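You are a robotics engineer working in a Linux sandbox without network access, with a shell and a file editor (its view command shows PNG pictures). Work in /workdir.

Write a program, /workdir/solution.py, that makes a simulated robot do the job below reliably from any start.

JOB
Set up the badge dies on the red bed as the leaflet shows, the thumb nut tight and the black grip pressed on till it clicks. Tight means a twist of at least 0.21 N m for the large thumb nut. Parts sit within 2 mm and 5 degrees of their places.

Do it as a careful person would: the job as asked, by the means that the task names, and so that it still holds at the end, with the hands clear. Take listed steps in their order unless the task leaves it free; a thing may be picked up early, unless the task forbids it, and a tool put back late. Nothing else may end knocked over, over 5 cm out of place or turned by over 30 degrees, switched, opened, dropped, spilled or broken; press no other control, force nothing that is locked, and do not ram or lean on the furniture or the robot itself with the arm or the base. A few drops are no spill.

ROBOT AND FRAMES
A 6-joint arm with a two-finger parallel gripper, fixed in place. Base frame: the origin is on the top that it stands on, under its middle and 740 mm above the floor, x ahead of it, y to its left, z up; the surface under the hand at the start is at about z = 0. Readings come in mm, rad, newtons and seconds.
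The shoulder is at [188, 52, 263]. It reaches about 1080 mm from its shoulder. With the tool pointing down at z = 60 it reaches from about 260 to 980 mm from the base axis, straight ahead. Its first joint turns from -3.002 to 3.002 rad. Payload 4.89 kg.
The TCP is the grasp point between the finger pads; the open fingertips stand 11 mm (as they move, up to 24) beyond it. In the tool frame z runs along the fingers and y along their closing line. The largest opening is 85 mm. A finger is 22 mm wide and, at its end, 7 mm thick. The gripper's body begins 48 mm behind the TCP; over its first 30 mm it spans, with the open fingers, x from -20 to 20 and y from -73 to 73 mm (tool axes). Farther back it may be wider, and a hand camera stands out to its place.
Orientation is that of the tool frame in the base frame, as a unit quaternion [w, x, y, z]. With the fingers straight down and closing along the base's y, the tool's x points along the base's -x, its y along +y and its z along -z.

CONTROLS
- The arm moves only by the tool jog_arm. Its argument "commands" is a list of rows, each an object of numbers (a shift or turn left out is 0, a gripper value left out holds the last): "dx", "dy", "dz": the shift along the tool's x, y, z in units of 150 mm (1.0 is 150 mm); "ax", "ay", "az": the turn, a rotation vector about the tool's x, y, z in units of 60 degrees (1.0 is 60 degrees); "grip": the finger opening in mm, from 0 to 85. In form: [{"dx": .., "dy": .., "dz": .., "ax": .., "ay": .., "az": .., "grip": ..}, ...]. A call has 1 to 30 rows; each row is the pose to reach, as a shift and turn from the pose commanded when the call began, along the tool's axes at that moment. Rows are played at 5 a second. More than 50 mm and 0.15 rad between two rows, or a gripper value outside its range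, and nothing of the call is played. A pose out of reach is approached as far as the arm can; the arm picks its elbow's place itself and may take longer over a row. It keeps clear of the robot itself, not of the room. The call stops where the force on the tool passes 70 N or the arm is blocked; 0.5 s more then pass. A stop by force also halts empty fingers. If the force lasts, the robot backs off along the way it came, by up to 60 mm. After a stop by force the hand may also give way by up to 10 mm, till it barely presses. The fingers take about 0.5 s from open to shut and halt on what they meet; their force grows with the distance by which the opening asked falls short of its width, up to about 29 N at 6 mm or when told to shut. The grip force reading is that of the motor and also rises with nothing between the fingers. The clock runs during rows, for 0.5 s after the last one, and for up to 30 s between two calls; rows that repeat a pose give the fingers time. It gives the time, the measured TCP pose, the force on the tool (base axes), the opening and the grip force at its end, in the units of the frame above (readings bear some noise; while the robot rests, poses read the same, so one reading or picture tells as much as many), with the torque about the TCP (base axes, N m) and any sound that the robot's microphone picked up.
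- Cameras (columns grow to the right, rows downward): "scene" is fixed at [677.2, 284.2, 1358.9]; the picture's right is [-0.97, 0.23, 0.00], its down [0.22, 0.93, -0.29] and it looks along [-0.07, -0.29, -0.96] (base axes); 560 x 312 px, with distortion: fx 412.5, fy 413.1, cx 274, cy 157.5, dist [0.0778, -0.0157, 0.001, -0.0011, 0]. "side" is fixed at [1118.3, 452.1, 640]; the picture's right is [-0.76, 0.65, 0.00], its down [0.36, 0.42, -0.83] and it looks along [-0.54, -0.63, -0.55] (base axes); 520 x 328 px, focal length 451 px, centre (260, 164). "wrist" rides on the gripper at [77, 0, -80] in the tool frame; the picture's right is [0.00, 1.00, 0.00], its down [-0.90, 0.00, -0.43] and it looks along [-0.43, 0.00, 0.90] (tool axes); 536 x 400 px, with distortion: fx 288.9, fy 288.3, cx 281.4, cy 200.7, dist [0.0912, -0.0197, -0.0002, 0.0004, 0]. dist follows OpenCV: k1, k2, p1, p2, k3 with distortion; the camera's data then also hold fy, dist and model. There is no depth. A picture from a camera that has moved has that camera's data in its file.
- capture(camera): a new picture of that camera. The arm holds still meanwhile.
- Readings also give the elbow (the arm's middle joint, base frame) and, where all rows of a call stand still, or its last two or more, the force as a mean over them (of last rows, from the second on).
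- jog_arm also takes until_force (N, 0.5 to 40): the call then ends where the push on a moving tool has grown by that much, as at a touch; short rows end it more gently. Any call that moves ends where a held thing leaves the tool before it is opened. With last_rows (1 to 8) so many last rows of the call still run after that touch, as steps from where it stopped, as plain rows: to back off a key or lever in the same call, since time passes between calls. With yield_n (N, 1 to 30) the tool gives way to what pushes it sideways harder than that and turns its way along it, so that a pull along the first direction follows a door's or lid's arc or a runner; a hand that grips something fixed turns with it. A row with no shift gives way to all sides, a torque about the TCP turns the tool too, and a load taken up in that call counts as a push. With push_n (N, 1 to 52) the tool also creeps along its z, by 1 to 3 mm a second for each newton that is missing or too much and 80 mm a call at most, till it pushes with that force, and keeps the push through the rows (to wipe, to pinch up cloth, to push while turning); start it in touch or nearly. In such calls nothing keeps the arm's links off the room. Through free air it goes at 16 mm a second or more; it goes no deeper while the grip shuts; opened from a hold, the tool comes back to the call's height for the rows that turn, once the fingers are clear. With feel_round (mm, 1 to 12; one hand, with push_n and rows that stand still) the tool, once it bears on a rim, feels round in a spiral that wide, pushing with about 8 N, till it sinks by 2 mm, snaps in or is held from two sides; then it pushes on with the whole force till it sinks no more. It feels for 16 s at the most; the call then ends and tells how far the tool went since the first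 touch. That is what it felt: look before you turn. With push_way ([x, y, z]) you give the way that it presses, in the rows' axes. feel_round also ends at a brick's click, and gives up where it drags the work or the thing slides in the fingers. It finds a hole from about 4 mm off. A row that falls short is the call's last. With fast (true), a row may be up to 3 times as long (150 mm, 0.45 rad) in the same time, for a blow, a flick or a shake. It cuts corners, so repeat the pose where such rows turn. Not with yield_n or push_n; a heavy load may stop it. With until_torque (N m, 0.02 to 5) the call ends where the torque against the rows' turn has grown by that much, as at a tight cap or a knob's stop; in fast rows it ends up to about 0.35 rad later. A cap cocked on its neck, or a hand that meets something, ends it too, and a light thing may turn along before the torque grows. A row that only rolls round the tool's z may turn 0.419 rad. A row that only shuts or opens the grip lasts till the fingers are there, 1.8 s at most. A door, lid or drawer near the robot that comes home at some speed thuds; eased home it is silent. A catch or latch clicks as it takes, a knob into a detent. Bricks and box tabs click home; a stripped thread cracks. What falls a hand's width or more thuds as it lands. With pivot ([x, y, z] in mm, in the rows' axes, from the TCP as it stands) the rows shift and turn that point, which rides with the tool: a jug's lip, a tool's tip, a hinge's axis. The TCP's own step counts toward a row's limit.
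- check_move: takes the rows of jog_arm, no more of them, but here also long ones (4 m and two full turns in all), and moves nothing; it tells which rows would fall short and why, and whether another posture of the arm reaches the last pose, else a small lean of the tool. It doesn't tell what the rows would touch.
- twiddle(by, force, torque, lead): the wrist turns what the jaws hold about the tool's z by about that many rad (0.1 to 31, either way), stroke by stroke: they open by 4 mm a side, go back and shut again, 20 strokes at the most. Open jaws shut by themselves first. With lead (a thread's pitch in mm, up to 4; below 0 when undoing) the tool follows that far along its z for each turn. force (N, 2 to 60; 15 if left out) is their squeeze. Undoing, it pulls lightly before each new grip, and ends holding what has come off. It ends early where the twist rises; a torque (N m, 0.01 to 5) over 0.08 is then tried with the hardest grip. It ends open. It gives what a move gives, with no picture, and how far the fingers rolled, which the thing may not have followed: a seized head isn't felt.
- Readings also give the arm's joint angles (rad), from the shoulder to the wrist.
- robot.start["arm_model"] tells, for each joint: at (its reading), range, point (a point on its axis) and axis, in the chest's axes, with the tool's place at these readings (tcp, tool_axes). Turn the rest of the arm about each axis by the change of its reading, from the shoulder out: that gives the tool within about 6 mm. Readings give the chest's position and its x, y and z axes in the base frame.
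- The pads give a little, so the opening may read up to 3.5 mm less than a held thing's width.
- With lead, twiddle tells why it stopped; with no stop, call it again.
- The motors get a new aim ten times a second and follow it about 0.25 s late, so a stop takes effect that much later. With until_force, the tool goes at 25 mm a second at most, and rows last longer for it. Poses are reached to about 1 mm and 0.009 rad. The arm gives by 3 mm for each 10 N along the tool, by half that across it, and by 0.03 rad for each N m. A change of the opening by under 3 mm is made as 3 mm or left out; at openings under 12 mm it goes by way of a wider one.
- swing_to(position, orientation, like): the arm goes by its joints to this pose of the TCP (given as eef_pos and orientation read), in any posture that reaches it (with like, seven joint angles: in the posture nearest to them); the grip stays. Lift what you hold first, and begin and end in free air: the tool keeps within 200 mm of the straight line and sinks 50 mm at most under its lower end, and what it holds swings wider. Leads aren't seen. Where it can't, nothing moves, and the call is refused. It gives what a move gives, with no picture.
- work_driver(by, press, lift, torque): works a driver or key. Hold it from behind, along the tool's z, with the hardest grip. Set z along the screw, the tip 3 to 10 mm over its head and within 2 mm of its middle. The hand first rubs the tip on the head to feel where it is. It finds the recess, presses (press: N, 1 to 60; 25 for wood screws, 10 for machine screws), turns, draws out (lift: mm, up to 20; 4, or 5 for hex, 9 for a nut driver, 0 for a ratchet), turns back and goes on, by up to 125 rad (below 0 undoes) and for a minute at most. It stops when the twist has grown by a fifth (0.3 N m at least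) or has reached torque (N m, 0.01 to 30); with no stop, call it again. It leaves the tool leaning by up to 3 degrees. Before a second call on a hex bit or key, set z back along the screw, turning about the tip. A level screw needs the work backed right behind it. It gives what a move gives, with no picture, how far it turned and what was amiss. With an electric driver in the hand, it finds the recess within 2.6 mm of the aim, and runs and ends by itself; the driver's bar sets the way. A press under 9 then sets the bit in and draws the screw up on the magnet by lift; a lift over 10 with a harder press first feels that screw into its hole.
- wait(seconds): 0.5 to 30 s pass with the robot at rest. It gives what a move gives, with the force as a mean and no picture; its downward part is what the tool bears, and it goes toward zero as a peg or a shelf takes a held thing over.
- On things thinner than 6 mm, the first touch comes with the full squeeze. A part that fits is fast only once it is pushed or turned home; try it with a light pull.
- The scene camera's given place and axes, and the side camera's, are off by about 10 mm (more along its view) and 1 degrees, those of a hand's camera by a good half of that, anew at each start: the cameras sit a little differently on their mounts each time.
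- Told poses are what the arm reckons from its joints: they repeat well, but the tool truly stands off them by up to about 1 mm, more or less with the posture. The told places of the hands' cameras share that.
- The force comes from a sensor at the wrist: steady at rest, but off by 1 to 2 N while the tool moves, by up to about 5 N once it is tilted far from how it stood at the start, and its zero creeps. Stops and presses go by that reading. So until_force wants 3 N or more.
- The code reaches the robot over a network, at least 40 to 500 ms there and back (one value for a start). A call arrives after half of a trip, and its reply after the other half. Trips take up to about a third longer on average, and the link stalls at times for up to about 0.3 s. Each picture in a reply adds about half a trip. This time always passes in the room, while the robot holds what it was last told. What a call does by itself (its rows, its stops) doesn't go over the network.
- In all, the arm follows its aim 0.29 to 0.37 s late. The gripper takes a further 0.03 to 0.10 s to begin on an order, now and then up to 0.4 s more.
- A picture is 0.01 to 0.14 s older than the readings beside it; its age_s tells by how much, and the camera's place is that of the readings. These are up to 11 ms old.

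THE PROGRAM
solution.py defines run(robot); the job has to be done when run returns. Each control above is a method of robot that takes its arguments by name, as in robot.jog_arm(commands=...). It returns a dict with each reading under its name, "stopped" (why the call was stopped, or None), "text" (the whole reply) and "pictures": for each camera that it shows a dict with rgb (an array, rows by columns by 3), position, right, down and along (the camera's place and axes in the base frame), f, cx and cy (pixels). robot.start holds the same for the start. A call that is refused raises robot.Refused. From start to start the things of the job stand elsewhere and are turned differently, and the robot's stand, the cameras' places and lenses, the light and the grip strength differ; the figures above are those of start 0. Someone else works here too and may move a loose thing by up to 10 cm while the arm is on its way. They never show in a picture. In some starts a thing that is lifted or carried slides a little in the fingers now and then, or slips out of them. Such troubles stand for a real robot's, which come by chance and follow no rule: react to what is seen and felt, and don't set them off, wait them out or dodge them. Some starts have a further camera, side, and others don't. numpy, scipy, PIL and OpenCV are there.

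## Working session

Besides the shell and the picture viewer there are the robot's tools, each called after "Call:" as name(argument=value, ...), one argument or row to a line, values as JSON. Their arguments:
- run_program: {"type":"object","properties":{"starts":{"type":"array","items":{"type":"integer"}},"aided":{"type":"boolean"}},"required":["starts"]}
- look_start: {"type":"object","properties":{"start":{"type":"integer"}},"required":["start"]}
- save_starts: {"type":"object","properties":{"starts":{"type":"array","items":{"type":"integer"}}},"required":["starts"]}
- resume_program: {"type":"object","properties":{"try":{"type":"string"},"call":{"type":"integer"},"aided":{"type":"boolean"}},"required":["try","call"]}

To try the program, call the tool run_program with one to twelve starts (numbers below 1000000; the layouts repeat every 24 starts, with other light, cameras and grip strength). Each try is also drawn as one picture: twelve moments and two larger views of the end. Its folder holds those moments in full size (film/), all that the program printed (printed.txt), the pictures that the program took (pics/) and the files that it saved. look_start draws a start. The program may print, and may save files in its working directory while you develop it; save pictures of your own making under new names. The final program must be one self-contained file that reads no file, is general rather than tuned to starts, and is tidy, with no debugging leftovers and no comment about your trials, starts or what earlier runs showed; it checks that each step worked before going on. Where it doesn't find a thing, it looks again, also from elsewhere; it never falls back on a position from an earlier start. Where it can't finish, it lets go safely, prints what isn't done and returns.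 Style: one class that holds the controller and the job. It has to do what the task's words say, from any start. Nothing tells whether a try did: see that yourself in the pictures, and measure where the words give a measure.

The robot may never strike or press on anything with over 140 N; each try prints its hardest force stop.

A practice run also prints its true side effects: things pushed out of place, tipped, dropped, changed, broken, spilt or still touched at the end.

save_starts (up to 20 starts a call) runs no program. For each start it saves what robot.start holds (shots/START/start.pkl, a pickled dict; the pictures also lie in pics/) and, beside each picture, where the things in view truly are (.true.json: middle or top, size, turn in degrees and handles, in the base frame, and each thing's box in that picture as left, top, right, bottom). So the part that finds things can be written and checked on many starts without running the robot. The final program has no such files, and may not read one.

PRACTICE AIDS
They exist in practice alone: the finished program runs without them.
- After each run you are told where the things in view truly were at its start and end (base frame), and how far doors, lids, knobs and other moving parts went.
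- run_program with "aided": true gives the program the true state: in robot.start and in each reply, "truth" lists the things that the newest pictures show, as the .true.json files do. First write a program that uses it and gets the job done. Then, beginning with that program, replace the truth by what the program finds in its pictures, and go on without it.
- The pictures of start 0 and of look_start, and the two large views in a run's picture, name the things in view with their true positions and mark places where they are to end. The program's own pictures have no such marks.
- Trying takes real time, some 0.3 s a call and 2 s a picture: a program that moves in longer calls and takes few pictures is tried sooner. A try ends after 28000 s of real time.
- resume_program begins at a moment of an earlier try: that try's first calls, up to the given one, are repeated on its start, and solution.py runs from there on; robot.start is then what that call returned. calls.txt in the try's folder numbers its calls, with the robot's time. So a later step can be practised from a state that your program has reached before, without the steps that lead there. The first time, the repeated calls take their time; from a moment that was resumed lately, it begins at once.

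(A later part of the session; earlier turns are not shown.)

```bash
cd /workdir/dev && cat p4_motion.py
```

```text
class BadgeDieSetter:
    """The arm's controller and the job."""

    def __init__(self, robot):
        self.robot = robot
        self.shoulder = (np.array(robot.start["chest position"], float)
                         + robot.start["arm_model"]["point"][0])
        self.mount = np.zeros(6)
        self.bed = None
        self.leaflet = None
        self.overview = []
        self.work_yaw = 0.0
        self.loose = {}
        self.fitted = {}
        self.held = None
        self.fallen = {}
        self.clicked = False
        self.note(robot.start)
        self.adopt_measured_pose()

    # Readings and plain moves

    def note(self, reply):
        w, x, y, z = reply["orientation"]
        self.tool = frame(reply["eef_pos"], Rotation.from_quat([x, y, z, w]).as_matrix())
        self.gap = reply["finger_gap"]
        self.reply = reply
        self.clicked |= any(sound in str(reply.get("heard")) for sound in ("snap", "click"))
        return reply

    def adopt_measured_pose(self):
        """Takes the measured pose as the commanded one, after a call that ended on its own."""
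        self.aim = frame(self.tool.place, self.tool.axes)
        joints, axes = self.reply["joint angles"], self.tool.axes
        rough = np.pi + joints[0] - joints[-1]
        yaw = rough + wrapped(np.arctan2(axes[0, 1], -axes[1, 1]) - rough)
        self.pose = tool_pose(self.tool.place, yaw, float(np.arctan2(-axes[2, 0], -axes[2, 2])))

    def rows(self, poses, grip=None):
        rows = []
        for pose in poses:
            shift = to_local(self.aim, pose.place) / 150
            turn = rotation_vector(self.aim.axes.T @ pose.axes) / np.radians(60)
            rows.append(dict(zip(("dx", "dy", "dz", "ax", "ay", "az"),
                                 map(float, np.r_[shift, turn]))))
            if grip is not None:
                rows[-1]["grip"] = float(grip)
        return rows

    def follow(self, poses, grip=None, **options):
        """Runs through tool poses; tells whether a touch that was asked for ended the move."""
        for first in range(0, len(poses), 22):
            chunk = poses[first:first + 22]
            reply = self.note(self.robot.jog_arm(commands=self.rows(chunk, grip), **options))
            goal = chunk[-1]
            miss = self.tool.place - goal.place
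            if reply["stopped"] or np.linalg.norm(miss) > 10:
                self.adopt_measured_pose()
                if "as much as was asked" in (reply["stopped"] or ""):
                    return True
                raise InterruptedError(reply["stopped"] or "the arm fell short")
            # The arm lands within a step of the commanded pose, so only the mean miss is drift.
            drift = rotation(0.3 * rotation_vector(self.tool.axes @ goal.axes.T))
            self.aim, self.pose = frame(goal.place + 0.3 * miss, drift @ goal.axes), goal
        return False

    def move(self, pose, step=30.0, grip=None, **options):
        return self.follow(in_steps(self.pose, pose, step) + [pose], grip, **options)

    def settle(self, pose, tolerance=0.55):
        """Repeats the approach to a pose till the measured one agrees with it."""
        for _ in range(4):
            slant = np.linalg.norm(rotation_vector(self.tool.axes @ pose.axes.T))
            miss = self.tool.place - pose.place
            if np.hypot(*miss[:2]) < tolerance and abs(miss[2]) < 1.0 and slant < 0.011:
                return
            self.move(pose)

    def push(self, force, **options):
        """Pushes along the fingers with a steady force, then eases off."""
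        self.note(self.robot.jog_arm(commands=[{}] * 7, push_n=force, **options))
        log('   push', force, options, self.tool.place, self.reply['contact_force'], self.reply['stopped'], self.reply.get('felt'))  #D
        self.note(self.robot.jog_arm(commands=[{}] * 7, push_n=2))
        self.adopt_measured_pose()

    def set_grip(self, gap):
        self.note(self.robot.jog_arm(commands=[{"grip": float(gap)}]))

    # Planning

    def posture(self, pose):
        """The arm's span, its last joint's angle and spheres on its links at a tool pose."""
        wrist = pose.place - HAND * pose.axes[:, 2] - self.shoulder
        bearing = (np.arctan2(wrist[1], wrist[0])
                   - np.arcsin(min(WRIST_OFFSET / np.hypot(*wrist[:2]), 1)))
        left = turned(bearing)[:, 1]
        knuckle = wrist - WRIST_LINK * unit(np.cross(pose.axes[:, 2], left)) - WRIST_OFFSET * left
        span = np.linalg.norm(knuckle)
        along = np.clip((span ** 2 + UPPER_ARM ** 2 - FOREARM ** 2) / (2 * span), 0, UPPER_ARM)
        elbow = (along * knuckle + np.sqrt(UPPER_ARM ** 2 - along ** 2)
                 * np.cross(knuckle, left)) / span
        centres = [elbow + (knuckle - elbow) * share for share in np.linspace(0, 1, 7)]
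        centres += [knuckle + WRIST_OFFSET * left * share for share in (-0.1, 0.5, 1)] + [wrist]
        rough = np.pi + bearing - pose.yaw
        roll = rough + wrapped(np.arctan2(left @ pose.axes[:, 0], left @ pose.axes[:, 1]) - rough)
        ahead = turned(bearing)[:, 0]
        return Record(span=span * np.sign(knuckle @ ahead), roll=roll, lean=-elbow @ ahead,
                      centres=np.array(centres) + self.shoulder, radius=50.0)

    def facing(self, place, yaw, tilt=0.0):
        """A tool pose, its yaw shifted by whole turns into the last joint's range."""
        roll = self.posture(tool_pose(place, yaw, tilt)).roll
        return tool_pose(place, yaw + roll - wrapped(roll), tilt)

    def room(self, pose, gap):
        """The least margin that a pose leaves to the leaflet, the stand and the arm's limits."""
        arm = self.posture(pose)
        limit = min(arm.span - SPAN_LIMITS[0], SPAN_LIMITS[1] - arm.span,
                    300 * (ROLL_LIMIT - abs(arm.roll)), BACK_LEAN_LIMIT - arm.lean)
        if limit < 0:
            return limit - 100
        hand = hand_spheres(gap)
        centres = np.vstack([to_world(pose, hand[:, :3]), arm.centres])
        radii = np.r_[hand[:, 3], np.full(len(arm.centres), arm.radius)]
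        distances = [distance_to_block(block(frame(STAND_MIDDLE), *STAND_SIZE), centres),
                     np.linalg.norm((centres - POST_PLACE)[:, :2], axis=1) - POST_RADIUS]
        if self.leaflet is not None:
            distances.append(distance_to_leaflet(self.leaflet, centres))
        return float((np.min(distances, axis=0) - radii).min())

    def bed_middle(self):
        return frame(to_world(self.bed, [BED_MIDDLE, 0, 0]), self.bed.axes)

    def assembly(self):
        """A block around all that stands on the bed."""
        if self.fitted:
            return block(self.bed_middle(), PLATE_LENGTH + 6, 48, ASSEMBLY_TOP)
        return block(self.bed, 60, 30, STUD_TOP[2])

    def known_parts(self, without):
        places = {**self.loose, **self.fitted}
        return [(part, places[part.name]) for part in PARTS if part is not without and part.name in places]

    def obstacles(self, without):
        """Blocks for the table, the bed and all parts but one."""
        middle = self.bed_middle()
        blocks = [block(middle, BED_LENGTH, BED_WIDTH, BED_TOP), block(middle, BED_LENGTH + 44, 24, 12.0),
                  block(self.bed, 0, 0, STUD_TOP[2], 4.0)]
        for part, pose in self.known_parts(without):
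            if part is PLATE:
                blocks.append(block(pose, PLATE_LENGTH, PLATE_WIDTH, pose.place[2] + PLATE_TOP))
                blocks += [block(frame(to_world(pose, [x, 0, 0])), 0, 0, pose.place[2] + part.height, 5.0)
                           for x in PLATE_PEGS]
            else:
                blocks.append(footprint(part, pose))
        return blocks

    def clearance(self, pose, gap, obstacles):
        """How far the hand and the arm keep from low obstacles."""
        hand, arm = hand_spheres(gap), self.posture(pose)
        centres = np.vstack([to_world(pose, hand[:, :3]), arm.centres])
        radii = np.r_[hand[:, 3], np.full(len(arm.centres), arm.radius)]
        over_table = np.where(radii > 20, centres[:, 2], np.inf)
        return float((np.min([distance_to_block(o, centres) for o in obstacles] + [over_table], axis=0) - radii).min())

    def depth_under(self, pose, gap):
        """How far the hand, or what it holds, reaches under the TCP."""
        hand = hand_spheres(gap)
        lowest = (to_world(pose, hand[:, :3])[:, 2] - hand[:, 3]).min()
        if self.held:
            lowest = min(lowest, body_of(self.held.part, absolute(pose, self.held.seat))[:, 2].min())
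        return pose.place[2] - lowest

    def least_height(self, pose, gap):
        """How high the TCP has to travel at a spot: a held part goes low, except over the bed."""
        if self.leaflet is None:
            return LEAFLET_HEIGHT + 45
        floor = ASSEMBLY_TOP + 15
        if self.held:
            body = body_of(self.held.part, absolute(pose, self.held.seat))
            near = distance_across(self.assembly(), body).min() - 60 * abs(np.sin(pose.tilt))
            floor = np.interp(near, [16, 32], [self.assembly().top + 10, CARRY_HEIGHT])
        return floor + self.depth_under(pose, gap)

    def route(self, goal, via, gap):
        """Tool poses to a goal: straight up, across at a height that clears all, straight down."""
        corners = np.array([self.pose.place] + via + [goal.place])[:, :2]
        lengths = np.r_[0, np.cumsum(np.linalg.norm(np.diff(corners, axis=0), axis=1) + 1e-6)]
        count = int(np.ceil(max(lengths[-1] / (16 if self.held else 36), 1,
                                np.hypot(goal.yaw - self.pose.yaw, goal.tilt - self.pose.tilt)
                                / 0.135)))
        across = []
        for share in np.linspace(0, 1, count + 1):
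            pose = between(self.pose, goal, share)
            pose.place[:2] = [np.interp(share * lengths[-1], lengths, c) for c in corners.T]
            pose.place[2] = max(pose.place[2], self.least_height(pose, gap))
            across.append(pose)
        poses = [self.pose]
        for pose in [across[0]] + across + [across[-1], goal]:
            poses += in_steps(poses[-1], pose, 25 if self.held else 44)
        return poses[1:] + [goal]

    def travel(self, goal, grip=None, liked=()):
        """Goes to a pose by the first route that keeps well clear, or else by the clearest."""
        gap = self.gap if grip is None else max(grip, self.gap)
        detours = [list(liked), []]
        if self.bed is not None:
            feet = [to_world(self.bed, [np.clip(to_local(self.bed, pose.place)[0], -150, 300), 0, 0])
                    for pose in (self.pose, goal)]
            detours += [feet[:1], feet[1:], feet, [self.bed.place]]
        ends = min(self.room(self.pose, gap), self.room(goal, gap))
        best = (-np.inf, None)
        for via in detours:
            poses = self.route(goal, via, gap)
            room = min(self.room(pose, gap) for pose in poses)
            if room > best[0]:
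                best = (room, poses)
            if room >= min(25, ends - 1):
                break
        if best[0] < min(15, ends - 1): log('   ROUTE', round(best[0]), round(ends), self.pose.place.round(), goal.place.round())  #D
        self.follow(best[1], grip)

    def viewpoint(self, target, height, slant, yaws, tilts=(0.0, -0.25, 0.25, 0.5)):
        """The handiest pose that puts the camera at a height, seeing a point at a slant."""
        options = []
        for tilt in tilts:
            for yaw in yaws:
                for extra in (0.0, 0.25, 0.5):
                    if not -0.06 < slant + extra - tilt < 0.6:
                        continue
                    back = (height - target[2]) * np.tan(slant + extra)
                    camera = level(target, height) + back * turned(yaw)[:, 0]
                    pose = self.facing(camera - tool_pose(UP, yaw, tilt).axes @ CAMERA_PLACE,
                                       yaw, tilt)
                    cost = (max(0, 35 - self.room(pose, 85)) / 5 + 4 * extra + 2 * abs(tilt)
                            + 0.5 * abs(wrapped(yaw - yaws[0])) + 0.1 * abs(pose.yaw - self.pose.yaw))
                    options.append((cost, pose))
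        return min(options, key=lambda option: option[0])[1]

    # Looking

    def look(self, camera="wrist"):
        return self.view_of(self.robot.capture(camera=camera), camera)

    def view_of(self, reply, camera):
        if camera != "wrist":
            return make_view(reply["pictures"][camera])
        view = make_view(reply["pictures"][camera], self.mount)
        view.tool = self.tool
        mask_hand(view, self.tool, self.gap)
        return view

    def look_at(self, target, height, slant, yaws):
        self.travel(self.viewpoint(target, height, slant, yaws))
        return self.look()

    def all_yaws(self, first):
        return first + np.radians([0, 30, -30, 60, -60, 90, -90, 120, -120, 150, -150, 180])

    def toward_base(self, point):
        """The yaw that puts the camera between the robot and a point."""
        return float(np.arctan2(*(self.shoulder - point)[1::-1]))

    def spot_bed(self, views, centre, reach, cell):
        grid = grid_around(level(centre, BED_TOP), reach, cell)
        red, _ = seen_from_above(views, "red", grid)
        white, _ = seen_from_above(views, "white", grid)
        half = np.array([BED_LENGTH, -BED_WIDTH, BED_WIDTH]) / 2
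        score, pose = best_patch(red, grid, half, half + [25, -25, 25],
                                 np.radians(np.arange(0, 180, 4)),
                                 1 - 0.8 * cv2.blur(white, (int(200 / cell),) * 2))
        return frame(level(pose.place), pose.axes) if score > 0.3 else None

    def find_bed(self):
        """Finds the bed roughly, in the fixed cameras or else by sweeping the hand's over the table."""
        self.travel(shifted(self.pose, UP * max(0, SURVEY_HEIGHT - self.pose.place[2])), grip=85)
        start = self.robot.start
        views = [self.view_of(start, name) for name in ("scene", "side") if name in start["pictures"]]
        hints = [self.spot_bed([view], self.shoulder, 1000, 6) for view in views]
        bearing = self.toward_base(self.pose.place) + np.pi
        spots = [hint.place for hint in hints if hint is not None]
        spots += [level(self.shoulder) + 550 * turned(bearing + turn)[:, 0] for turn in (0, 0.7, -0.7)]
        for spot in spots:
            view = self.look_at(spot, SURVEY_HEIGHT + 80, 0.2, self.all_yaws(self.toward_base(spot)))
            middle = self.spot_bed([view], spot, 350, 3)
            if middle is not None:
                return middle
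        raise RuntimeError("the red bed was not found")

    def find_leaflet(self, views, middle):
        """Finds the leaflet by its foot, where white paper meets the wooden top."""
        grid = grid_around(middle.place, 480, 3)
        paper, _ = seen_from_above(views, "white", grid)
        half, local, found = LEAFLET_WIDTH / 2, to_local(middle, grid), []
        for side in (1, -1):
            angles = heading(middle) + np.radians(np.arange(-30, 31, 1.5) + (0 if side > 0 else 180))
            found.append(best_patch(paper, grid, (half, 0, 15), (half + 60, -15, 15), angles,
                                    side * local[..., 1] > 70))
        score, foot = max(found, key=lambda option: option[0])
        if score < 0.3:
            raise RuntimeError("the leaflet was not found")
        self.leaflet = frame(level(to_world(foot, [0, -5, 0])), foot.axes)

    def survey(self, middle, across=0.0):
        """Three overlapping pictures of the table along the bed, from above the leaflet's height."""
        spots = [to_world(middle, [along, across, 0]) for along in (-290, 0, 290)]
        spots.sort(key=lambda spot: apart(spot, self.shoulder))
        return [self.look_at(spot, SURVEY_HEIGHT + 80, 0.15, self.all_yaws(self.toward_base(spot)))
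                for spot in spots]

    def calibrate(self, middle):
        """Circles the bed to find its exact pose and how the hand camera sits on its mount."""
        views, home = [], self.toward_base(middle.place)
        home += wrapped(2 * (heading(middle) - home)) / 2
        rounds = ([(-2.3, 160, 0.3), (-1.2, 240, 0.4), (0, 160, 0.45), (1.2, 160, 0.25),
                   (2.3, 230, 0.3)], [(1.7, 200, 0.3), (0.6, 230, 0.2), (-0.6, 170, 0.3)])
        for stations in rounds:
            for turn, height, slant in stations:
                yaws = home + turn + np.array([0, 0.25, -0.25, 0.5, -0.5])
                views.append(self.look_at(level(middle.place, BED_TOP), height + BED_TOP, slant, yaws))
            fitted, self.mount, agreeing = fit_bed_and_mount(views, middle)
            if agreeing > 35:
                break
        else:
            raise RuntimeError("the bed's outline could not be measured")
        ends = [fitted.axes, fitted.axes @ turned(np.pi)]
        beds = [frame(fitted.place - BED_MIDDLE * axes[:, 0], axes) for axes in ends]
        tips = np.array([[STUD_TOP, PIN_TOP]])
        self.bed = min(beds, key=lambda bed: sum(
            sample(view.tones[..., 0], project(view, to_world(bed, tips))).sum() for view in views))
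        return views

    def get_bearings(self):
        """Finds the bed, the leaflet and the parts, and calibrates the hand camera."""
        middle = self.find_bed()
        overview = self.survey(middle)
        self.find_leaflet(overview, middle)
        close = self.calibrate(middle)
        for view in overview:
            remount(view, self.mount)
        self.find_leaflet(overview + close, middle)
        self.take_stock(overview)
        self.overview = overview + close
        along = [self.facing(level(self.bed.place, 80), heading(self.bed) + turn) for turn in (0, np.pi)]
        self.work_yaw = min(along, key=lambda pose: abs(self.posture(pose).roll)).yaw
```

```bash
cd /workdir/dev && cat p5_job.py
```

```text
    # Finding the loose parts

    def without_furniture(self, view):
        """A copy of a view in which the leaflet and the robot's stand are masked."""
        view = Record(**{**vars(view), "clear": view.clear.copy()})
        mask_solid(view, leaflet_points(self.leaflet))
        mask_solid(view, lattice(*STAND_SIZE) + STAND_MIDDLE)
        return view

    def take_stock(self, views):
        """Notes where the views show loose parts that stand upright; returns those parts."""
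        wanted = [part for part in PARTS if part.name not in {**self.fitted, **self.fallen}]
        bed, assembly = block(self.bed_middle(), BED_LENGTH, BED_WIDTH, BED_TOP), self.assembly()
        candidates = []
        for view in map(self.without_furniture, views):
            mask_solid(view, to_world(assembly.pose, lattice(*2 * assembly.half, assembly.top)))
            grid = ground_in_view(view)
            allowed = ((distance_across(bed, grid) > 0)
                       & (abs(to_local(bed.pose, grid)[..., :2]) < WORK_AREA).all(2))
            for part in wanted:
                candidates += (plate_candidates([view], grid, allowed) if part is PLATE
                               else round_candidates(view, part, grid, allowed))
        seen = without_overlaps(candidates, 0.4)
        self.loose.update({part.name: pose for _, part, pose in seen})
        log('   stock', [(p.name, round(s, 2)) for s, p, _ in seen])  #D
        return [part for _, part, _ in seen]

    def sweep(self, first):
        """Yields pictures from high up: of a first spot, then of ever more of the table."""
        spots = [] if first is None else [(level(first), 300, 0.0), (level(first), 300, 2.0)]
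        spots += [(to_world(self.bed_middle(), [along, across, 0]), SURVEY_HEIGHT + 80, turn)
                  for across, turn in ((0, 1.0), (170, -1.0), (-170, -1.0))
                  for along in (0, -330, 330)]
        for spot, height, turn in spots:
            yield spot, self.look_at(spot, height, 0.15, self.all_yaws(self.toward_base(spot) + turn))

    def search(self, part):
        """Looks for an upright part that isn't where it was; tells whether it was found."""
        last = self.loose.pop(part.name, None)
        if any(part in self.take_stock([view]) for _, view in self.sweep(last and last.place)):
            return True
        self.fallen[part.name] = self.bed.place if last is None else last.place
        return False

    def find_fallen(self, part):
        """The pose of a part that may lie any way round, on the table or on the bed."""
        others, tried = self.known_parts(part), []
        for spot, view in self.sweep(self.fallen[part.name]):
            view = self.without_furniture(view)
            score, middle = spot_fallen([view], [evidence_of(view, part, others)], part, spot, 240)
            log('   fallen spot', round(score, 2), middle, truth(part))  #D
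            if score < 0.2 or sum(apart(middle, place) < 30 for place in tried) > 1:
                continue
            tried.append(middle)
            height, home = 290 if part is PLATE else 190, self.toward_base(middle) + len(tried)
            views = [self.without_furniture(self.look_at(level(middle, 20), height, slant, self.all_yaws(home + turn)))
                     for turn, slant in ((-2.1, 0.5), (0, 0.5), (2.1, 0.5), (1.0, 0.1))]
            evidence = [evidence_of(view, part, others) for view in views]
            score, middle = spot_fallen(views, evidence, part, middle, 45)
            if score > 0.15:
                score, pose = fit_fallen(views, evidence, part, middle)
                log('   fallen fit', round(score, 2), middle_of(part, pose).round(1), round(np.degrees(lean_of(pose))), truth(part))  #D
                if score > 0.35:
                    return pose
        raise RuntimeError(f"the {part.name} was not found")

    # Picking up and setting down

    def pose_cost(self, pose, gap, obstacles):
        """How little a pose low over the table is liked, for what the hand and arm come near."""
        clear = self.clearance(pose, gap, obstacles)
        room = min(self.room(shifted(pose, UP * rise), gap) for rise in (0, 70))
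        return (max(0, 12 - clear) / 4 + 3 * max(0, 3 - clear) + max(0, 30 - room) / 10
                + 2 * max(0, 10 - room) + 3 * max(0, abs(self.posture(pose).roll) - 2.4))

    def grasp_at(self, part, pose, yaw, tilt):
        """The tool pose that has an upright part between the ends of the pads."""
        tip = fingertip(part.width)
        pinch = level(pose.place, part.hang - tip + 5 * np.cos(tilt) + 11 * abs(np.sin(tilt)))
        return self.facing(pinch - (tip - 5) * tool_pose(UP, yaw, tilt).axes[:, 2], yaw, tilt)

    def plan_grasp(self, part, pose, liked, tilts=(0, -0.15, 0.15, -0.3, 0.3, -0.45, 0.45, -0.6, 0.6)):
        """The best grasp of an upright part, straight down if it can be: (cost, pose, opening)."""
        obstacles, options = self.obstacles(part), []
        yaws = (heading(pose) + np.array([0, np.pi]) if part is PLATE
                else liked + np.radians(np.arange(0, 360, 15)))
        for tilt in tilts:
            for yaw in yaws:
                grasp = self.grasp_at(part, pose, yaw, tilt)
                cost = 6 * (tilt != 0) + 10 * abs(tilt) + 0.4 * abs(wrapped(yaw - liked))
                options += [(cost + extra + self.pose_cost(grasp, part.width + spare, obstacles),
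                             grasp, part.width + spare) for spare, extra in ((15, 0), (8, 1))]
            if min(option[0] for option in options) < 6:
                break
        return min(options, key=lambda option: option[0])

    def look_from_above(self, part, place, yaw):
        height, slant = (215, 0.38) if part is PLATE else (165, 0.05)
        return self.look_at(place, place[2] + height, slant, self.all_yaws(yaw))

    def hover_over(self, part):
        """Brings the open hand over a loose part: its pose and grasp, or None if it isn't upright."""
        for _ in range(6):
            if part.name not in self.loose and not self.search(part):
                return None
            rough = self.loose[part.name]
            _, grasp, _ = self.plan_grasp(part, rough, self.work_yaw)
            above = self.look_from_above(part, rough.place, grasp.yaw)
            if part not in self.take_stock([above]):
                if not self.search(part):
                    return None
                continue
            pose = self.loose[part.name]
            if apart(pose.place, rough.place) > 30:
                continue
            cost, grasp, opening = self.plan_grasp(part, pose, grasp.yaw)
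            log('   grasp', round(cost, 1), 'tilt', grasp.tilt, 'opening', opening)  #D
            if cost > 60:
                raise RuntimeError(f"the {part.name} cannot be reached safely")
            self.travel(shifted(grasp, UP * HOVER), grip=opening)
            close = self.look()
            if part is not PLATE:
                pose = frame(pose.place, turned(grasp.yaw))
            _, share = fit_part([close], part, best_shift(close, part, pose, level_shifts(3))[1], SLIDE)
            pose, both = fit_part([above, close], part, pose, SLIDE_AND_RISE)
            log('   hover share', round(share, 2), round(both, 2), pose.place.round(1), truth(part))  #D
            if min(share, both) > 0.5:
                self.loose[part.name] = frame(level(pose.place), pose.axes)
                yaw = grasp.yaw + wrapped(2 * (heading(pose) - grasp.yaw)) / 2
                return pose, self.grasp_at(part, pose, yaw, grasp.tilt)
        self.fallen[part.name] = self.loose.pop(part.name, self.bed).place
        return None

    def close_on(self, grasp):
        """Lowers the open hand from above a grasp and shuts it; False if it met something first."""
        self.move(level_with(grasp, self.pose))
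        if self.move(grasp, step=8, until_force=12):
            self.move(shifted(self.pose, UP * HOVER))
            return False
        self.settle(grasp)
        self.set_grip(0)
        return True

    def pick_up(self, part):
        """Takes an upright part and notes how it sits in the fingers; tells whether that worked."""
        found = self.hover_over(part)
        opening = self.gap
        if found is None or not self.close_on(found[1]):
            return False
        pose, view = found[0], self.look()
        centred = pose.place - to_local(self.tool, pose.place)[1] * self.tool.axes[:, 1]
        pose, share = fit_part([view], part, frame(centred, pose.axes), SLIDE)
        log('   gripped', self.gap, round(share, 2), to_local(self.tool, pose.place).round(2))  #D
        if abs(self.gap - part.width) < 2.5 and share > 0.4:
            self.held = Record(part=part, seat=relative(self.tool, frame(level(pose.place), pose.axes)),
                               seen=relative(self.tool, pose), share=share)
            del self.loose[part.name]
            return True
        if self.gap > 5:
            self.fallen[part.name] = self.loose.pop(part.name).place
        self.set_grip(opening)
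        self.move(shifted(self.pose, UP * HOVER))
        return False

    def pose_for(self, place, yaw):
        """The tool pose that stands the held part on a place, as upright as the hand allows."""
        axes = turned(yaw) @ self.held.seat.axes.T
        pose = tool_pose(np.zeros(3), np.arctan2(axes[0, 1], -axes[1, 1]),
                         np.clip(np.arctan2(-axes[2, 0], -axes[2, 2]), *TILT_LIMITS))
        foot = absolute(pose, self.held.seat)
        lowest = body_of(self.held.part, foot)[:, 2].min()
        return self.facing(place - level(foot.place, lowest), pose.yaw, pose.tilt)

    def let_go(self, height):
        """Opens the fingers and lifts them clear of a height."""
        self.set_grip(min(self.gap + 14, 85))
        self.held = None
        rise = height + self.depth_under(self.pose, self.gap) - self.pose.place[2]
        self.move(shifted(self.pose, UP * max(rise, 5)), step=15)

    def free_spots(self, part):
        """Yields clear places on the table, the handiest first."""
        grid = grid_around(self.bed_middle().place, 450, 15)
        bare = cv2.blur(seen_from_above(self.overview, "wood", grid)[0], (7, 7)).ravel()
        spots = grid.reshape(-1, 3)
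        line = np.linspace(-90, 90, 7) if part is PLATE else [0]
        shape = [spots + along * self.bed.axes[:, 0] for along in line]
        clear = np.min([distance_across(obstacle, points) for points in shape
                        for obstacle in self.obstacles(part)], axis=0) - part.radius
        paper = np.min([distance_to_leaflet(self.leaflet, points) for points in shape], axis=0)
        reach = np.linalg.norm((spots - self.shoulder)[:, :2], axis=1)
        cost = (np.linalg.norm(spots - level(self.target(part).place), axis=1)
                + np.linalg.norm(spots - level(self.pose.place), axis=1)
                + 20 * np.maximum(0, 50 - clear) + 10 * np.maximum(0, 110 - paper)
                + 10 * np.maximum(0, abs(reach - 600) - 200) + 2000 * np.maximum(0, 0.8 - bare))
        for _ in range(12):
            spot = spots[cost.argmin()]
            yield spot
            cost[np.linalg.norm(spots - spot, axis=1) < 40] = np.inf

    def set_down(self):
        """Stands the held part on a free spot, from which it can be taken straight down."""
        part, options = self.held.part, []
        obstacles = self.obstacles(part)
        for spot in self.free_spots(part):
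            again, _, _ = self.plan_grasp(part, frame(spot, self.bed.axes), self.work_yaw, [0])
            for yaw in self.work_yaw + np.radians(np.arange(0, 360, 180 if part is PLATE else 30)):
                pose = self.pose_for(spot, yaw)
                options.append((again + self.pose_cost(pose, self.gap + 14, obstacles)
                                + 0.3 * abs(pose.yaw - self.pose.yaw), pose, frame(spot, turned(yaw))))
            if min(option[0] for option in options) < 2:
                break
        cost, pose, stand = min(options, key=lambda option: option[0])
        self.travel(shifted(pose, UP * CARRY_HEIGHT))
        self.move(shifted(pose, -UP * 12), step=4, until_force=6)
        log('   set down', round(cost, 1), stand.place.round(), round(pose.tilt, 2), round(self.tool.place[2] - pose.place[2], 1))  #D
        if self.held.seen is None:
            self.fallen[part.name] = stand.place
        else:
            self.loose[part.name] = stand
        self.let_go(CARRY_HEIGHT + 20)

    def plan_rescue(self, part, pose):
        """The best grasp of a leaning part, across its lean: (cost, pose, opening, part's pose)."""
        obstacles, options = self.obstacles(part), []
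        lean, middle = lean_of(pose), middle_of(part, pose)
        if part is PLATE:
            sides = [(heading(pose) + turn, 0.0, 0.0) for turn in (0, np.pi)]
        elif 0.2 < lean < 2.85:
            azimuth = np.arctan2(pose.axes[1, 2], pose.axes[0, 2])
            sides = [(azimuth + turn + skew, lean if turn else -lean, 8 * abs(skew))
                     for turn in (0, np.pi) for skew in (0, -0.2, 0.2, -0.4, 0.4)]
        else:
            sides = [(yaw, 0.0 if lean < 1 else 3.0, 0.0) for yaw in self.all_yaws(self.work_yaw)]
        for yaw, needed, extra in sides:
            held = pose if part is PLATE else frame(np.zeros(3), turned(yaw) @ rotation([0, -needed, 0]))
            held = frame(held.place + middle - middle_of(part, held), held.axes)
            for tilt in np.arange(TILT_LIMITS[0], TILT_LIMITS[1] + 0.01, 0.125):
                left = abs(tilt + needed - np.clip(tilt + needed, *TILT_LIMITS))
                for depth, spare in ((9, 14), (6, 14), (6, 8), (3, 8)):
                    opening = 2 * part.radius + spare
                    tip = fingertip(2 * part.radius)
                    tool = tool_pose(middle, yaw, tilt)
                    place = middle - (tip - depth) * tool.axes[:, 2]
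                    lift = max(0, 2 - (middle[2] - depth * np.cos(tilt) - 11 * abs(np.sin(tilt))))
                    grasp = self.facing(place + UP * lift, yaw, tilt)
                    cost = (extra + abs(tilt) + 20 * max(0, left - 0.15) + (9 - depth) / 2 + (14 - spare) / 6
                            + lift / 2 + self.pose_cost(grasp, opening, obstacles))
                    options.append((cost - 20 * max(0, abs(needed) - 1.65), grasp, opening, held))
        return min(options, key=lambda option: option[0])

    def rescue(self, part):
        """Finds a fallen part, and turns it toward upright on a free spot if it doesn't stand."""
        self.set_grip(85)
        pose = self.find_fallen(part)
        middle = middle_of(part, pose)
        self.fallen[part.name] = middle
        if lean_of(pose) < (0.05 if part is PLATE else 0.3) and abs(pose.place[2]) < 4:
            self.loose[part.name] = frame(level(middle), turned(heading(pose)))
            del self.fallen[part.name]
            return
        cost, grasp, opening, held = self.plan_rescue(part, pose)
        log('   rescue', round(cost, 1), round(grasp.tilt, 2), opening, grasp.place.round())  #D
        if cost > 80:
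            raise RuntimeError(f"the {part.name} fell where the fingers cannot take it")
        top = max(body_of(part, pose)[:, 2].max(), CARRY_HEIGHT) + 8
        self.travel(level_with(grasp, frame(UP * (top + self.depth_under(grasp, opening)))), grip=opening)
        if self.close_on(grasp):
            log('   rescue grip', self.gap)  #D
            self.held = Record(part=part, seat=relative(self.tool, held), seen=None)
            if self.gap < 6:
                self.let_go(top)
                return
            self.move(shifted(self.pose, UP * 25), step=5, until_force=15)
            self.set_down()

    # Fitting

    def target(self, part):
        """Where a part's foot is to sit."""
        if part in (PLATE, COLLAR, NUT):
            place = to_world(self.bed, [part.station - NUT.station, 0, 0])
        else:
            place = to_world(self.fitted[PLATE.name], [part.station, 0, 0])
        return frame(level(place, part.seat), self.bed.axes if part is PLATE else turned(self.work_yaw))

    def carry_to(self, over):
        """Carries a small part beside the bed to its station, and only then across."""
        if self.held.part is not PLATE:
            start, end = to_local(self.bed, self.pose.place), to_local(self.bed, over.place)
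            side = np.copysign(self.held.part.radius + 58, start[1])
            corner = to_world(self.bed, [np.clip(start[0], -160, 185), side, 0])
            gate = to_world(self.bed, [end[0], side, CARRY_HEIGHT + self.depth_under(over, self.gap)])
            self.travel(tool_pose(gate, over.yaw, over.tilt), liked=[corner] if abs(start[1]) < abs(side) else [])
        self.travel(over)

    def check_hold(self):
        """Follows a slide of the held part down the fingers; False if it has moved otherwise."""
        held, view = self.held, self.look()
        before = absolute(self.tool, held.seen)
        _, slid = best_shift(view, held.part, before, np.arange(-14, 4, 0.25)[:, None] * UP)
        slid, _ = fit_part([view], held.part, slid, (0, 1, 3, 0, 0, 0))
        _, share = fit_part([view], held.part, slid, (0.2, 0.2, 0.2, 0, 0, 0))
        drop = before.place[2] - slid.place[2]
        log('   hold', self.gap, round(drop, 1), round(share, 2), round(held.share, 2), truth(held.part), true_offset(held.part, absolute(self.tool, held.seat)))  #D
        if abs(drop) > 1.2:
            held.seat.place += drop * -UP @ self.tool.axes
            held.seen.place += drop * -UP @ self.tool.axes
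        return share > 0.55 * min(held.share, 1)

    def above_seat(self, part):
        """How far the held part's foot is over its seat."""
        return to_world(self.tool, self.held.seat.place)[2] - part.seat

    def lower(self, part):
        """Lowers the held part onto its place; tells whether it got there."""
        target = self.target(part)
        self.carry_to(shifted(self.pose_for(target.place, heading(target)), UP * (max(part.entry + 11, 56) - part.seat)))
        if not self.check_hold():
            return False
        home = self.pose_for(target.place, heading(target))
        self.settle(level_with(home, self.pose))
        self.clicked = False
        self.move(shifted(home, -UP * 5), step=4, until_force=8)
        log('   touch', round(self.above_seat(part), 1), self.reply['contact_force'], (self.tool.place - home.place).round(1))  #D
        if part is NUT:
            return abs(self.above_seat(part) - (part.entry - part.seat)) < 4
        if self.above_seat(part) > 2.5:
            self.push(10, feel_round=4)
        return abs(self.above_seat(part)) <= 2.5

    def tighten(self):
        """Runs the nut down the stud; tells whether the twist rose to the torque."""
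        for _ in range(4):
            reply = self.note(self.robot.twiddle(by=31, force=15, torque=NUT_TORQUE, lead=NUT_PITCH))
            self.adopt_measured_pose()
            log('   twiddle', reply['stopped'], round(self.above_seat(NUT), 1))  #D
            if reply["stopped"]:
                return "twist" in reply["stopped"]
        return False

    def press_home(self):
        """Presses the grip till it clicks: as it is held, then harder with the shut fingers on it."""
        for force in (20, 32):
            if not self.clicked:
                self.push(force)
        self.let_go(ASSEMBLY_TOP + 8)
        if not self.clicked:
            self.set_grip(0)
            top = self.target(GRIP).place + UP * (GRIP.height + fingertip(0))
            self.settle(level_with(tool_pose(top, self.pose.yaw), self.pose))
            self.move(tool_pose(top - 4 * UP, self.pose.yaw), step=3, until_force=8)
            for force in (42, 52):
                if not self.clicked:
                    self.push(force)
            self.move(shifted(self.pose, UP * 15))
        return self.clicked

    def inspect(self, part):
        """Measures a part on the bed from two places; its pose if it is in its place, else None."""
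        target = self.target(part)
        self.travel(self.facing(level(target.place, ASSEMBLY_TOP + 26), self.work_yaw), grip=85)
        views = [self.look(), self.look_from_above(part, target.place, self.work_yaw)]
        pose, share = fit_part(views, part, target, SLIDE_AND_RISE if part is GRIP else ANY_WAY)
        miss = relative(target, pose)
        log('   inspect', part.name, round(share, 2), miss.place.round(2), np.degrees(rotation_vector(miss.axes)).round(1), truth(part))  #D
        if share > 0.42 and np.hypot(*miss.place[:2]) < 2 and abs(miss.place[2]) < 2.5 and lean_of(miss) < 0.07:
            return frame(level(pose.place, part.seat), turned(heading(pose)))
        return None

    def put_in_place(self, part):
        """Fits the held part; tells whether it is home and fast."""
        if abs(self.pose.tilt) > 0.05:
            self.set_down()
            return False
        if not self.lower(part):
            self.set_down()
            return False
        fast = self.press_home() if part is GRIP else part is not NUT or self.tighten()
        if self.held:
            self.let_go(ASSEMBLY_TOP + 15)
        pose = self.inspect(part)
        if pose is None:
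            self.fallen[part.name] = self.target(part).place
            return False
        if not fast:
            raise RuntimeError(f"the {part.name} is in place but not fast")
        self.fitted[part.name] = pose
        return True

    def recover(self):
        """Gets the hand clear after a move was cut short, and notes a part that has slipped out."""
        if self.held and self.gap < 6:
            self.fallen[self.held.part.name] = self.tool.place
            self.held = None
        self.move(shifted(self.pose, UP * 30))
        if self.held:
            self.set_down()

    def fit(self, part):
        log(part.name)  #D
        troubled = False
        for _ in range(14):
            try:
                if troubled:
                    troubled = False
                    self.recover()
                if part.name in self.fallen:
                    self.rescue(part)
                elif self.pick_up(part) and self.put_in_place(part):
                    return
            except InterruptedError as stop:
                log('   INTERRUPTED', stop)  #D
                troubled = True
        raise RuntimeError(f"the {part.name} could not be fitted")

    def run(self):
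        self.get_bearings()
        for part in PARTS:
            self.fit(part)
            if part is NUT:
                self.fitted[PLATE.name] = self.inspect(PLATE) or self.fitted[PLATE.name]
        self.travel(shifted(self.pose, UP * 40))


def run(robot):
    BadgeDieSetter(robot).run()
```

```bash
cd /workdir/dev && cat dbg.py drop.py lib.py t5.py; ls /workdir/runs; ls /workdir/runs/016_start3 | head -20; cat /workdir/runs/016_start3/log.txt | cut -c1-220
```

```text
import pickle, time as _time, builtins
_log=open('log.txt','w')
TN={'plate':'die plate','nylon collar':'nylon collar','thumb nut':'large thumb nut','flat die':'flat die','cupped die':'cupped die','blue ring':'blue die ring','green ring':'green die ring','black grip':'plate grip'}
def log(*a): builtins.print(*a,file=_log,flush=True)
np.set_printoptions(suppress=True,legacy='1.25') if int(np.__version__[0])>=2 else np.set_printoptions(suppress=True)
SPY=None
def truth(part):
    t=SPY.truth.get(TN[part.name])
    return '' if not t else 'T'+str([int(c) for c in t['centre']])+f" y{t['yaw']:.0f} t{t['tilt']}"
def true_offset(part,pose):
    t=SPY.truth.get(TN[part.name])
    return '' if not t else 'off'+str((to_local(pose,t['centre'])-UP*part.height/2).round(1))
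class Spy:
    def __init__(s, robot, save=True):
        s.r=robot; s.start=robot.start; s.Refused=robot.Refused; s.n=0; s.calls=0; s.truth={}; s.job=None; s.save=save; s.tag=''
        s.take(robot.start)
    def take(s,o):
        for t in o.get('truth') or []: s.truth[t['name']]=t
    def __getattr__(s,k):
        f=getattr(s.r,k)
        def g(**kw):
            o=f(**kw); s.calls+=1
            if k=='capture':
                s.take(o); s.n+=1
                if s.save:
                    import inspect
                    st=inspect.stack()[1:9]; chain=[f.function for f in st]
                    part=next((f.frame.f_locals['part'].name for f in st if 'part' in f.frame.f_locals),'')
                    j=s.job; state={a:b for a,b in vars(j).items() if a not in('robot','overview','reply')}
                    pickle.dump(dict(reply=o,camera=kw['camera'],chain=chain,tag=part,call=s.calls,**state),open(f'v{s.calls:03d}.pkl','wb'))
            elif k!='check_move':
                heard=[l for l in o['text'].split('\n') if l.startswith('heard')]
                if heard or (o.get('stopped') and 'until_force' not in kw and k!='twiddle') or 'left the' in (o.get('stopped') or ''): log(f'   [{s.calls}] {k}',heard,(o.get('stopped') or '').split(';')[0],o['eef_pos'],o['finger_gap'])
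            return o
        return g
JOB=BadgeDieSetter
def run(robot):
    global SPY
    SPY=Spy(robot); j=JOB(SPY); SPY.job=j
    try: j.run()
    except RuntimeError as e: log('FAILED',e); print('FAILED',e)
    finally: log('calls',SPY.calls,'pictures',SPY.n,'cpu',round(_time.process_time()),'time',j.reply['time'])
class Dropper(BadgeDieSetter):
    def put_in_place(s, part):
        if not hasattr(s,'rng'): s.rng=np.random.default_rng(int(abs(s.bed.place[0]*100))); s.dropped=set()
        if part.name in s.dropped or abs(s.pose.tilt)>0.05: return super().put_in_place(part)
        s.dropped.add(part.name); t=s.target(part)
        home=s.pose_for(t.place,heading(t)); side=np.sign(to_local(s.bed,s.pose.place)[1])
        off=s.rng.uniform(5,60)
        s.travel(shifted(home,UP*(65-part.seat)+side*off*s.bed.axes[:,1]))
        log('   DROP',round(off))
        s.set_grip(s.gap+14); s.fallen[part.name]=s.tool.place; s.held=None
        raise InterruptedError('dropped')
JOB=Dropper
import pickle,glob,sys,subprocess
import numpy as np, cv2
RUNS=['011_start13']+[f'012_start{n}' for n in (25,29,30,31,33,41,43)]
def loadrun(r):
    return [pickle.load(open(f,'rb')) for f in sorted(glob.glob(f'/workdir/runs/{r}/v*.pkl'))]
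def rgb(d): return d['reply']['pictures'][d['camera']]['rgb']
def montage(ims,cols,name,scale=1):
    h=max(i.shape[0] for i in ims); w=max(i.shape[1] for i in ims)
    rows=-(-len(ims)//cols); M=np.zeros((rows*h,cols*w,3),np.uint8)
    for k,i in enumerate(ims):
        if i.ndim==2: i=np.dstack([i]*3)
        M[k//cols*h:k//cols*h+i.shape[0],k%cols*w:k%cols*w+i.shape[1]]=np.clip(i,0,255)
    if scale!=1: M=cv2.resize(M,None,fx=scale,fy=scale,interpolation=cv2.INTER_CUBIC if scale>1 else cv2.INTER_AREA)
    cv2.imwrite(name,M[:,:,::-1])
def views(r, C):
    D=loadrun(r); mount=D[-1]['mount']; out=[]
    for d in D:
        if d['camera']=='wrist':
            v=C.make_view(d['reply']['pictures']['wrist'],mount); v.tool=d['tool']; C.mask_hand(v,d['tool'],d['gap'])
        else: v=C.make_view(d['reply']['pictures'][d['camera']])
        v.d=d; v.truth={t['name']:t for t in d['reply'].get('truth') or []}; out.append(v)
    return out
TN={'plate':'die plate','nylon collar':'nylon collar','thumb nut':'large thumb nut','flat die':'flat die','cupped die':'cupped die','blue ring':'blue die ring','green ring':'green die ring','black grip':'plate grip'}
from lib import *
import core as C, time
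np.set_printoptions(precision=2,suppress=True,linewidth=170)
res={p.name:[] for p in C.PARTS}; ims=[]
rng=np.random.default_rng(0)
def draw(v,p,pose,w=60,s=2):
    px=C.project(v,C.to_world(pose,[0,0,p.height/2])); o=np.round(px).astype(int)-w
    im=cv2.getRectSubPix(v.rgb,(2*w+1,2*w+1),tuple(map(float,o+w))); im=cv2.resize(im,None,fx=s,fy=s,interpolation=cv2.INTER_CUBIC).clip(0,255).astype(np.uint8)
    pts,_=C.part_outline(v,p,pose)
    for q in C.project(v,C.to_world(pose,pts)):
        q=np.round((q-o+0.5)*s-0.5).astype(int)
        if 0<=q.min() and q.max()<im.shape[0]: cv2.circle(im,tuple(map(int,q)),s//3,(255,0,255),-1)
    return im
if __name__=='__main__':
  for r in RUNS:
    V=views(r,C)
    for p in C.PARTS:
        n=TN[p.name]; a=[v for v in V if v.d['tag']=='above '+n][0]; h=[v for v in V if v.d['tag']=='hover '+n][0]
        t=a.truth[n]; moved=h.truth[n]['centre']!=t['centre']
        out=[]
        for v in (a,h):
            t=v.truth[n]; c=C.level(t['centre']); pose=C.frame(c+np.r_[rng.normal(0,0.8,2),0],C.turned(np.radians(t['yaw']+rng.normal(0,1))))
            f,q=C.fit_part([v],p,pose,[5,5,0,0,0,0.05*(p is C.PLATE)],(5,3,1.5)); e=(f.place-c)@v.tool.axes
            out+=[e[0],e[1],q]
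            if r in RUNS[2:6] and p is not C.PLATE: ims.append(draw(v,p,f))
            if v is a: fa=f
        if moved: out+=[np.nan]*3
        else:
            g,q=C.fit_part([a,h],p,fa,[5,5,5,0,0,0.05*(p is C.PLATE)],(4,2,1.5)); out+=[*((f.place-fa.place)@v.tool.axes)[:2],g.place[2]]
        res[p.name].append(out)
  for n,a in res.items():
    a=np.array(a); print(n,'\n mean',np.nanmean(a,0),'\n std ',np.nanstd(a,0),'minq',a[:,[2,5]].min(0))
  A=np.array(list(res.values())); print('per run'); print(np.nanmean(A,0))
  ims=[ims[14*k+i] for k in range(4) for i in range(14)]
  montage(ims[:28],7,'a.png')
002_start1
004_start0
005_start0
006_start0
007_start0
008_start0
009_start0
010_start1
010_start13
010_start5
010_start6
010_start7
010_start9
011_start13
012_start25
012_start29
012_start30
012_start31
012_start33
012_start41
012_start43
013_start0
014_start0
015_start1
015_start2
015_start3
015_start4
015_start5
015_start6
016_start3
calls.txt
film
film.png
log.txt
pics
printed.txt
solution.py
v003.pkl
v006.pkl
v009.pkl
v011.pkl
v013.pkl
v015.pkl
v017.pkl
v019.pkl
v021.pkl
v023.pkl
v025.pkl
v029.pkl
v037.pkl
   stock [('plate', 1.69), ('green ring', 0.98), ('flat die', 0.92), ('nylon collar', 0.89), ('blue ring', 0.82), ('cupped die', 0.72), ('thumb nut', 0.6), ('black grip', 0.54)]
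plate
   stock [('plate', 1.88), ('blue ring', 0.93), ('black grip', 0.46)]
   grasp 0.0 tilt 0 opening 61.1
   hover share 0.95 0.97 [ 396.4 -382.     0.4] T[396, -382, 12] y-9 t0
   gripped 45.9 0.96 [ 0.36  0.16 24.59]
   DROP 19
   INTERRUPTED dropped
   fallen spot 0.89 [ 443.4 -337.2   22. ] T[522, -338, 12] y-179 t0
   fallen fit -0.73 [ 469.9 -391.7  -49.5] 49 T[522, -338, 12] y-179 t0
   fallen spot 0.89 [ 596.4 -334.2   34. ] T[522, -338, 12] y-179 t0
   fallen fit -0.68 [ 586.9 -289.2  -49.5] 50 T[522, -338, 12] y-179 t0
   fallen spot 0.9 [ 596.95469038 -333.0695037    34.        ] T[522, -338, 12] y-179 t0
   fallen fit -0.53 [ 550.  -372.1  -49.5] 51 T[522, -338, 12] y-179 t0
   fallen spot 0.97 [ 622.77833194 -336.90855455   46.        ] T[522, -338, 12] y-179 t0
   fallen spot 0.04 [ 400.13104882 -263.23045285   10.        ] T[522, -338, 12] y-179 t0
   fallen spot 0.9 [ 441.61336116 -340.46350087   22.        ] T[522, -338, 12] y-179 t0
   fallen fit 0.69 [ 498.6 -338.5   13.5] 19 T[522, -338, 12] y-179 t0
   rescue 3.2 -0.12 60.0 [ 500. -338.   26.]
   rescue grip 45.9
   set down 0.0 [594. -48.   0.] -0.13 0.0
   fallen spot 0.89 [536.95469038 -45.0695037   10.        ] T[618, -51, 12] y175 t0
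   fallen fit -0.6 [ 549.5 -102.6  -48.5] 47 T[618, -51, 12] y175 t0
   fallen spot 0.9 [539.95469038 -45.0695037   22.        ] T[618, -51, 12] y175 t0
   fallen fit -0.66 [542.  -97.1 -48.5] 49 T[618, -51, 12] y175 t0
   fallen spot 0.89 [686.95469038 -72.0695037   34.        ] T[618, -51, 12] y175 t0
   fallen fit -0.72 [ 691.5 -114.6  -46.5] 50 T[618, -51, 12] y175 t0
   fallen spot 0.97 [712.77833194 -81.90855455  46.        ] T[618, -51, 12] y175 t0
   fallen fit -0.68 [ 698.8 -113.4  -48.5] 54 T[618, -51, 12] y175 t0
   fallen spot 0.04 [ 403.13104882 -266.23045285   10.        ] T[618, -51, 12] y175 t0
   fallen spot 0.21 [ 594.61336116 -388.46350087   58.        ] T[618, -51, 12] y175 t0
   fallen spot 0.45 [ 833.43700271 -695.30255171   58.        ] T[618, -51, 12] y175 t0
   fallen spot 0.56 [ -25.2102804  -639.62445002   58.        ] T[618, -51, 12] y175 t0
   [180] jog_arm [] stopped in row 13: the force on the tool passed its limit at 72 N (the readings are from after the stop) [48.2, -604.5, 271.7] 84.8
   INTERRUPTED stopped in row 13: the force on the tool passed its limit at 72 N (the readings are from after the stop); the commanded pose is now the measured one
   fallen spot 0.89 [539.95469038 -45.0695037   22.        ] T[618, -51, 12] y175 t0
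   fallen fit -0.85 [543.  -97.6 -49.5] 46 T[618, -51, 12] y175 t0
   fallen spot 0.9 [539.95469038 -45.0695037   22.        ] T[618, -51, 12] y175 t0
   fallen fit -0.65 [537.5 -91.6 -49. ] 48 T[618, -51, 12] y175 t0
   fallen spot 0.89 [533.95469038 -57.0695037   34.        ] T[618, -51, 12] y175 t0
   fallen spot 0.97 [709.77833194 -81.90855455  46.        ] T[618, -51, 12] y175 t0
   fallen fit -0.74 [720.8 -92.9 -48. ] 45 T[618, -51, 12] y175 t0
   fallen spot 0.04 [ 403.13104882 -266.23045285   10.        ] T[618, -51, 12] y175 t0
   fallen spot 0.22 [ 594.61336116 -388.46350087   58.        ] T[618, -51, 12] y175 t0
   fallen spot 0.62 [ 791.43700271 -632.30255171   10.        ] T[618, -51, 12] y175 t0
   fallen fit 0.52 [ 794.4 -680.3   70. ] 38 T[618, -51, 12] y175 t0
   rescue 119.2 -0.62 60.0 [ 792. -673.   80.]
FAILED the plate fell where the fingers cannot take it
calls 245 pictures 93 cpu 28 time 568.3
```

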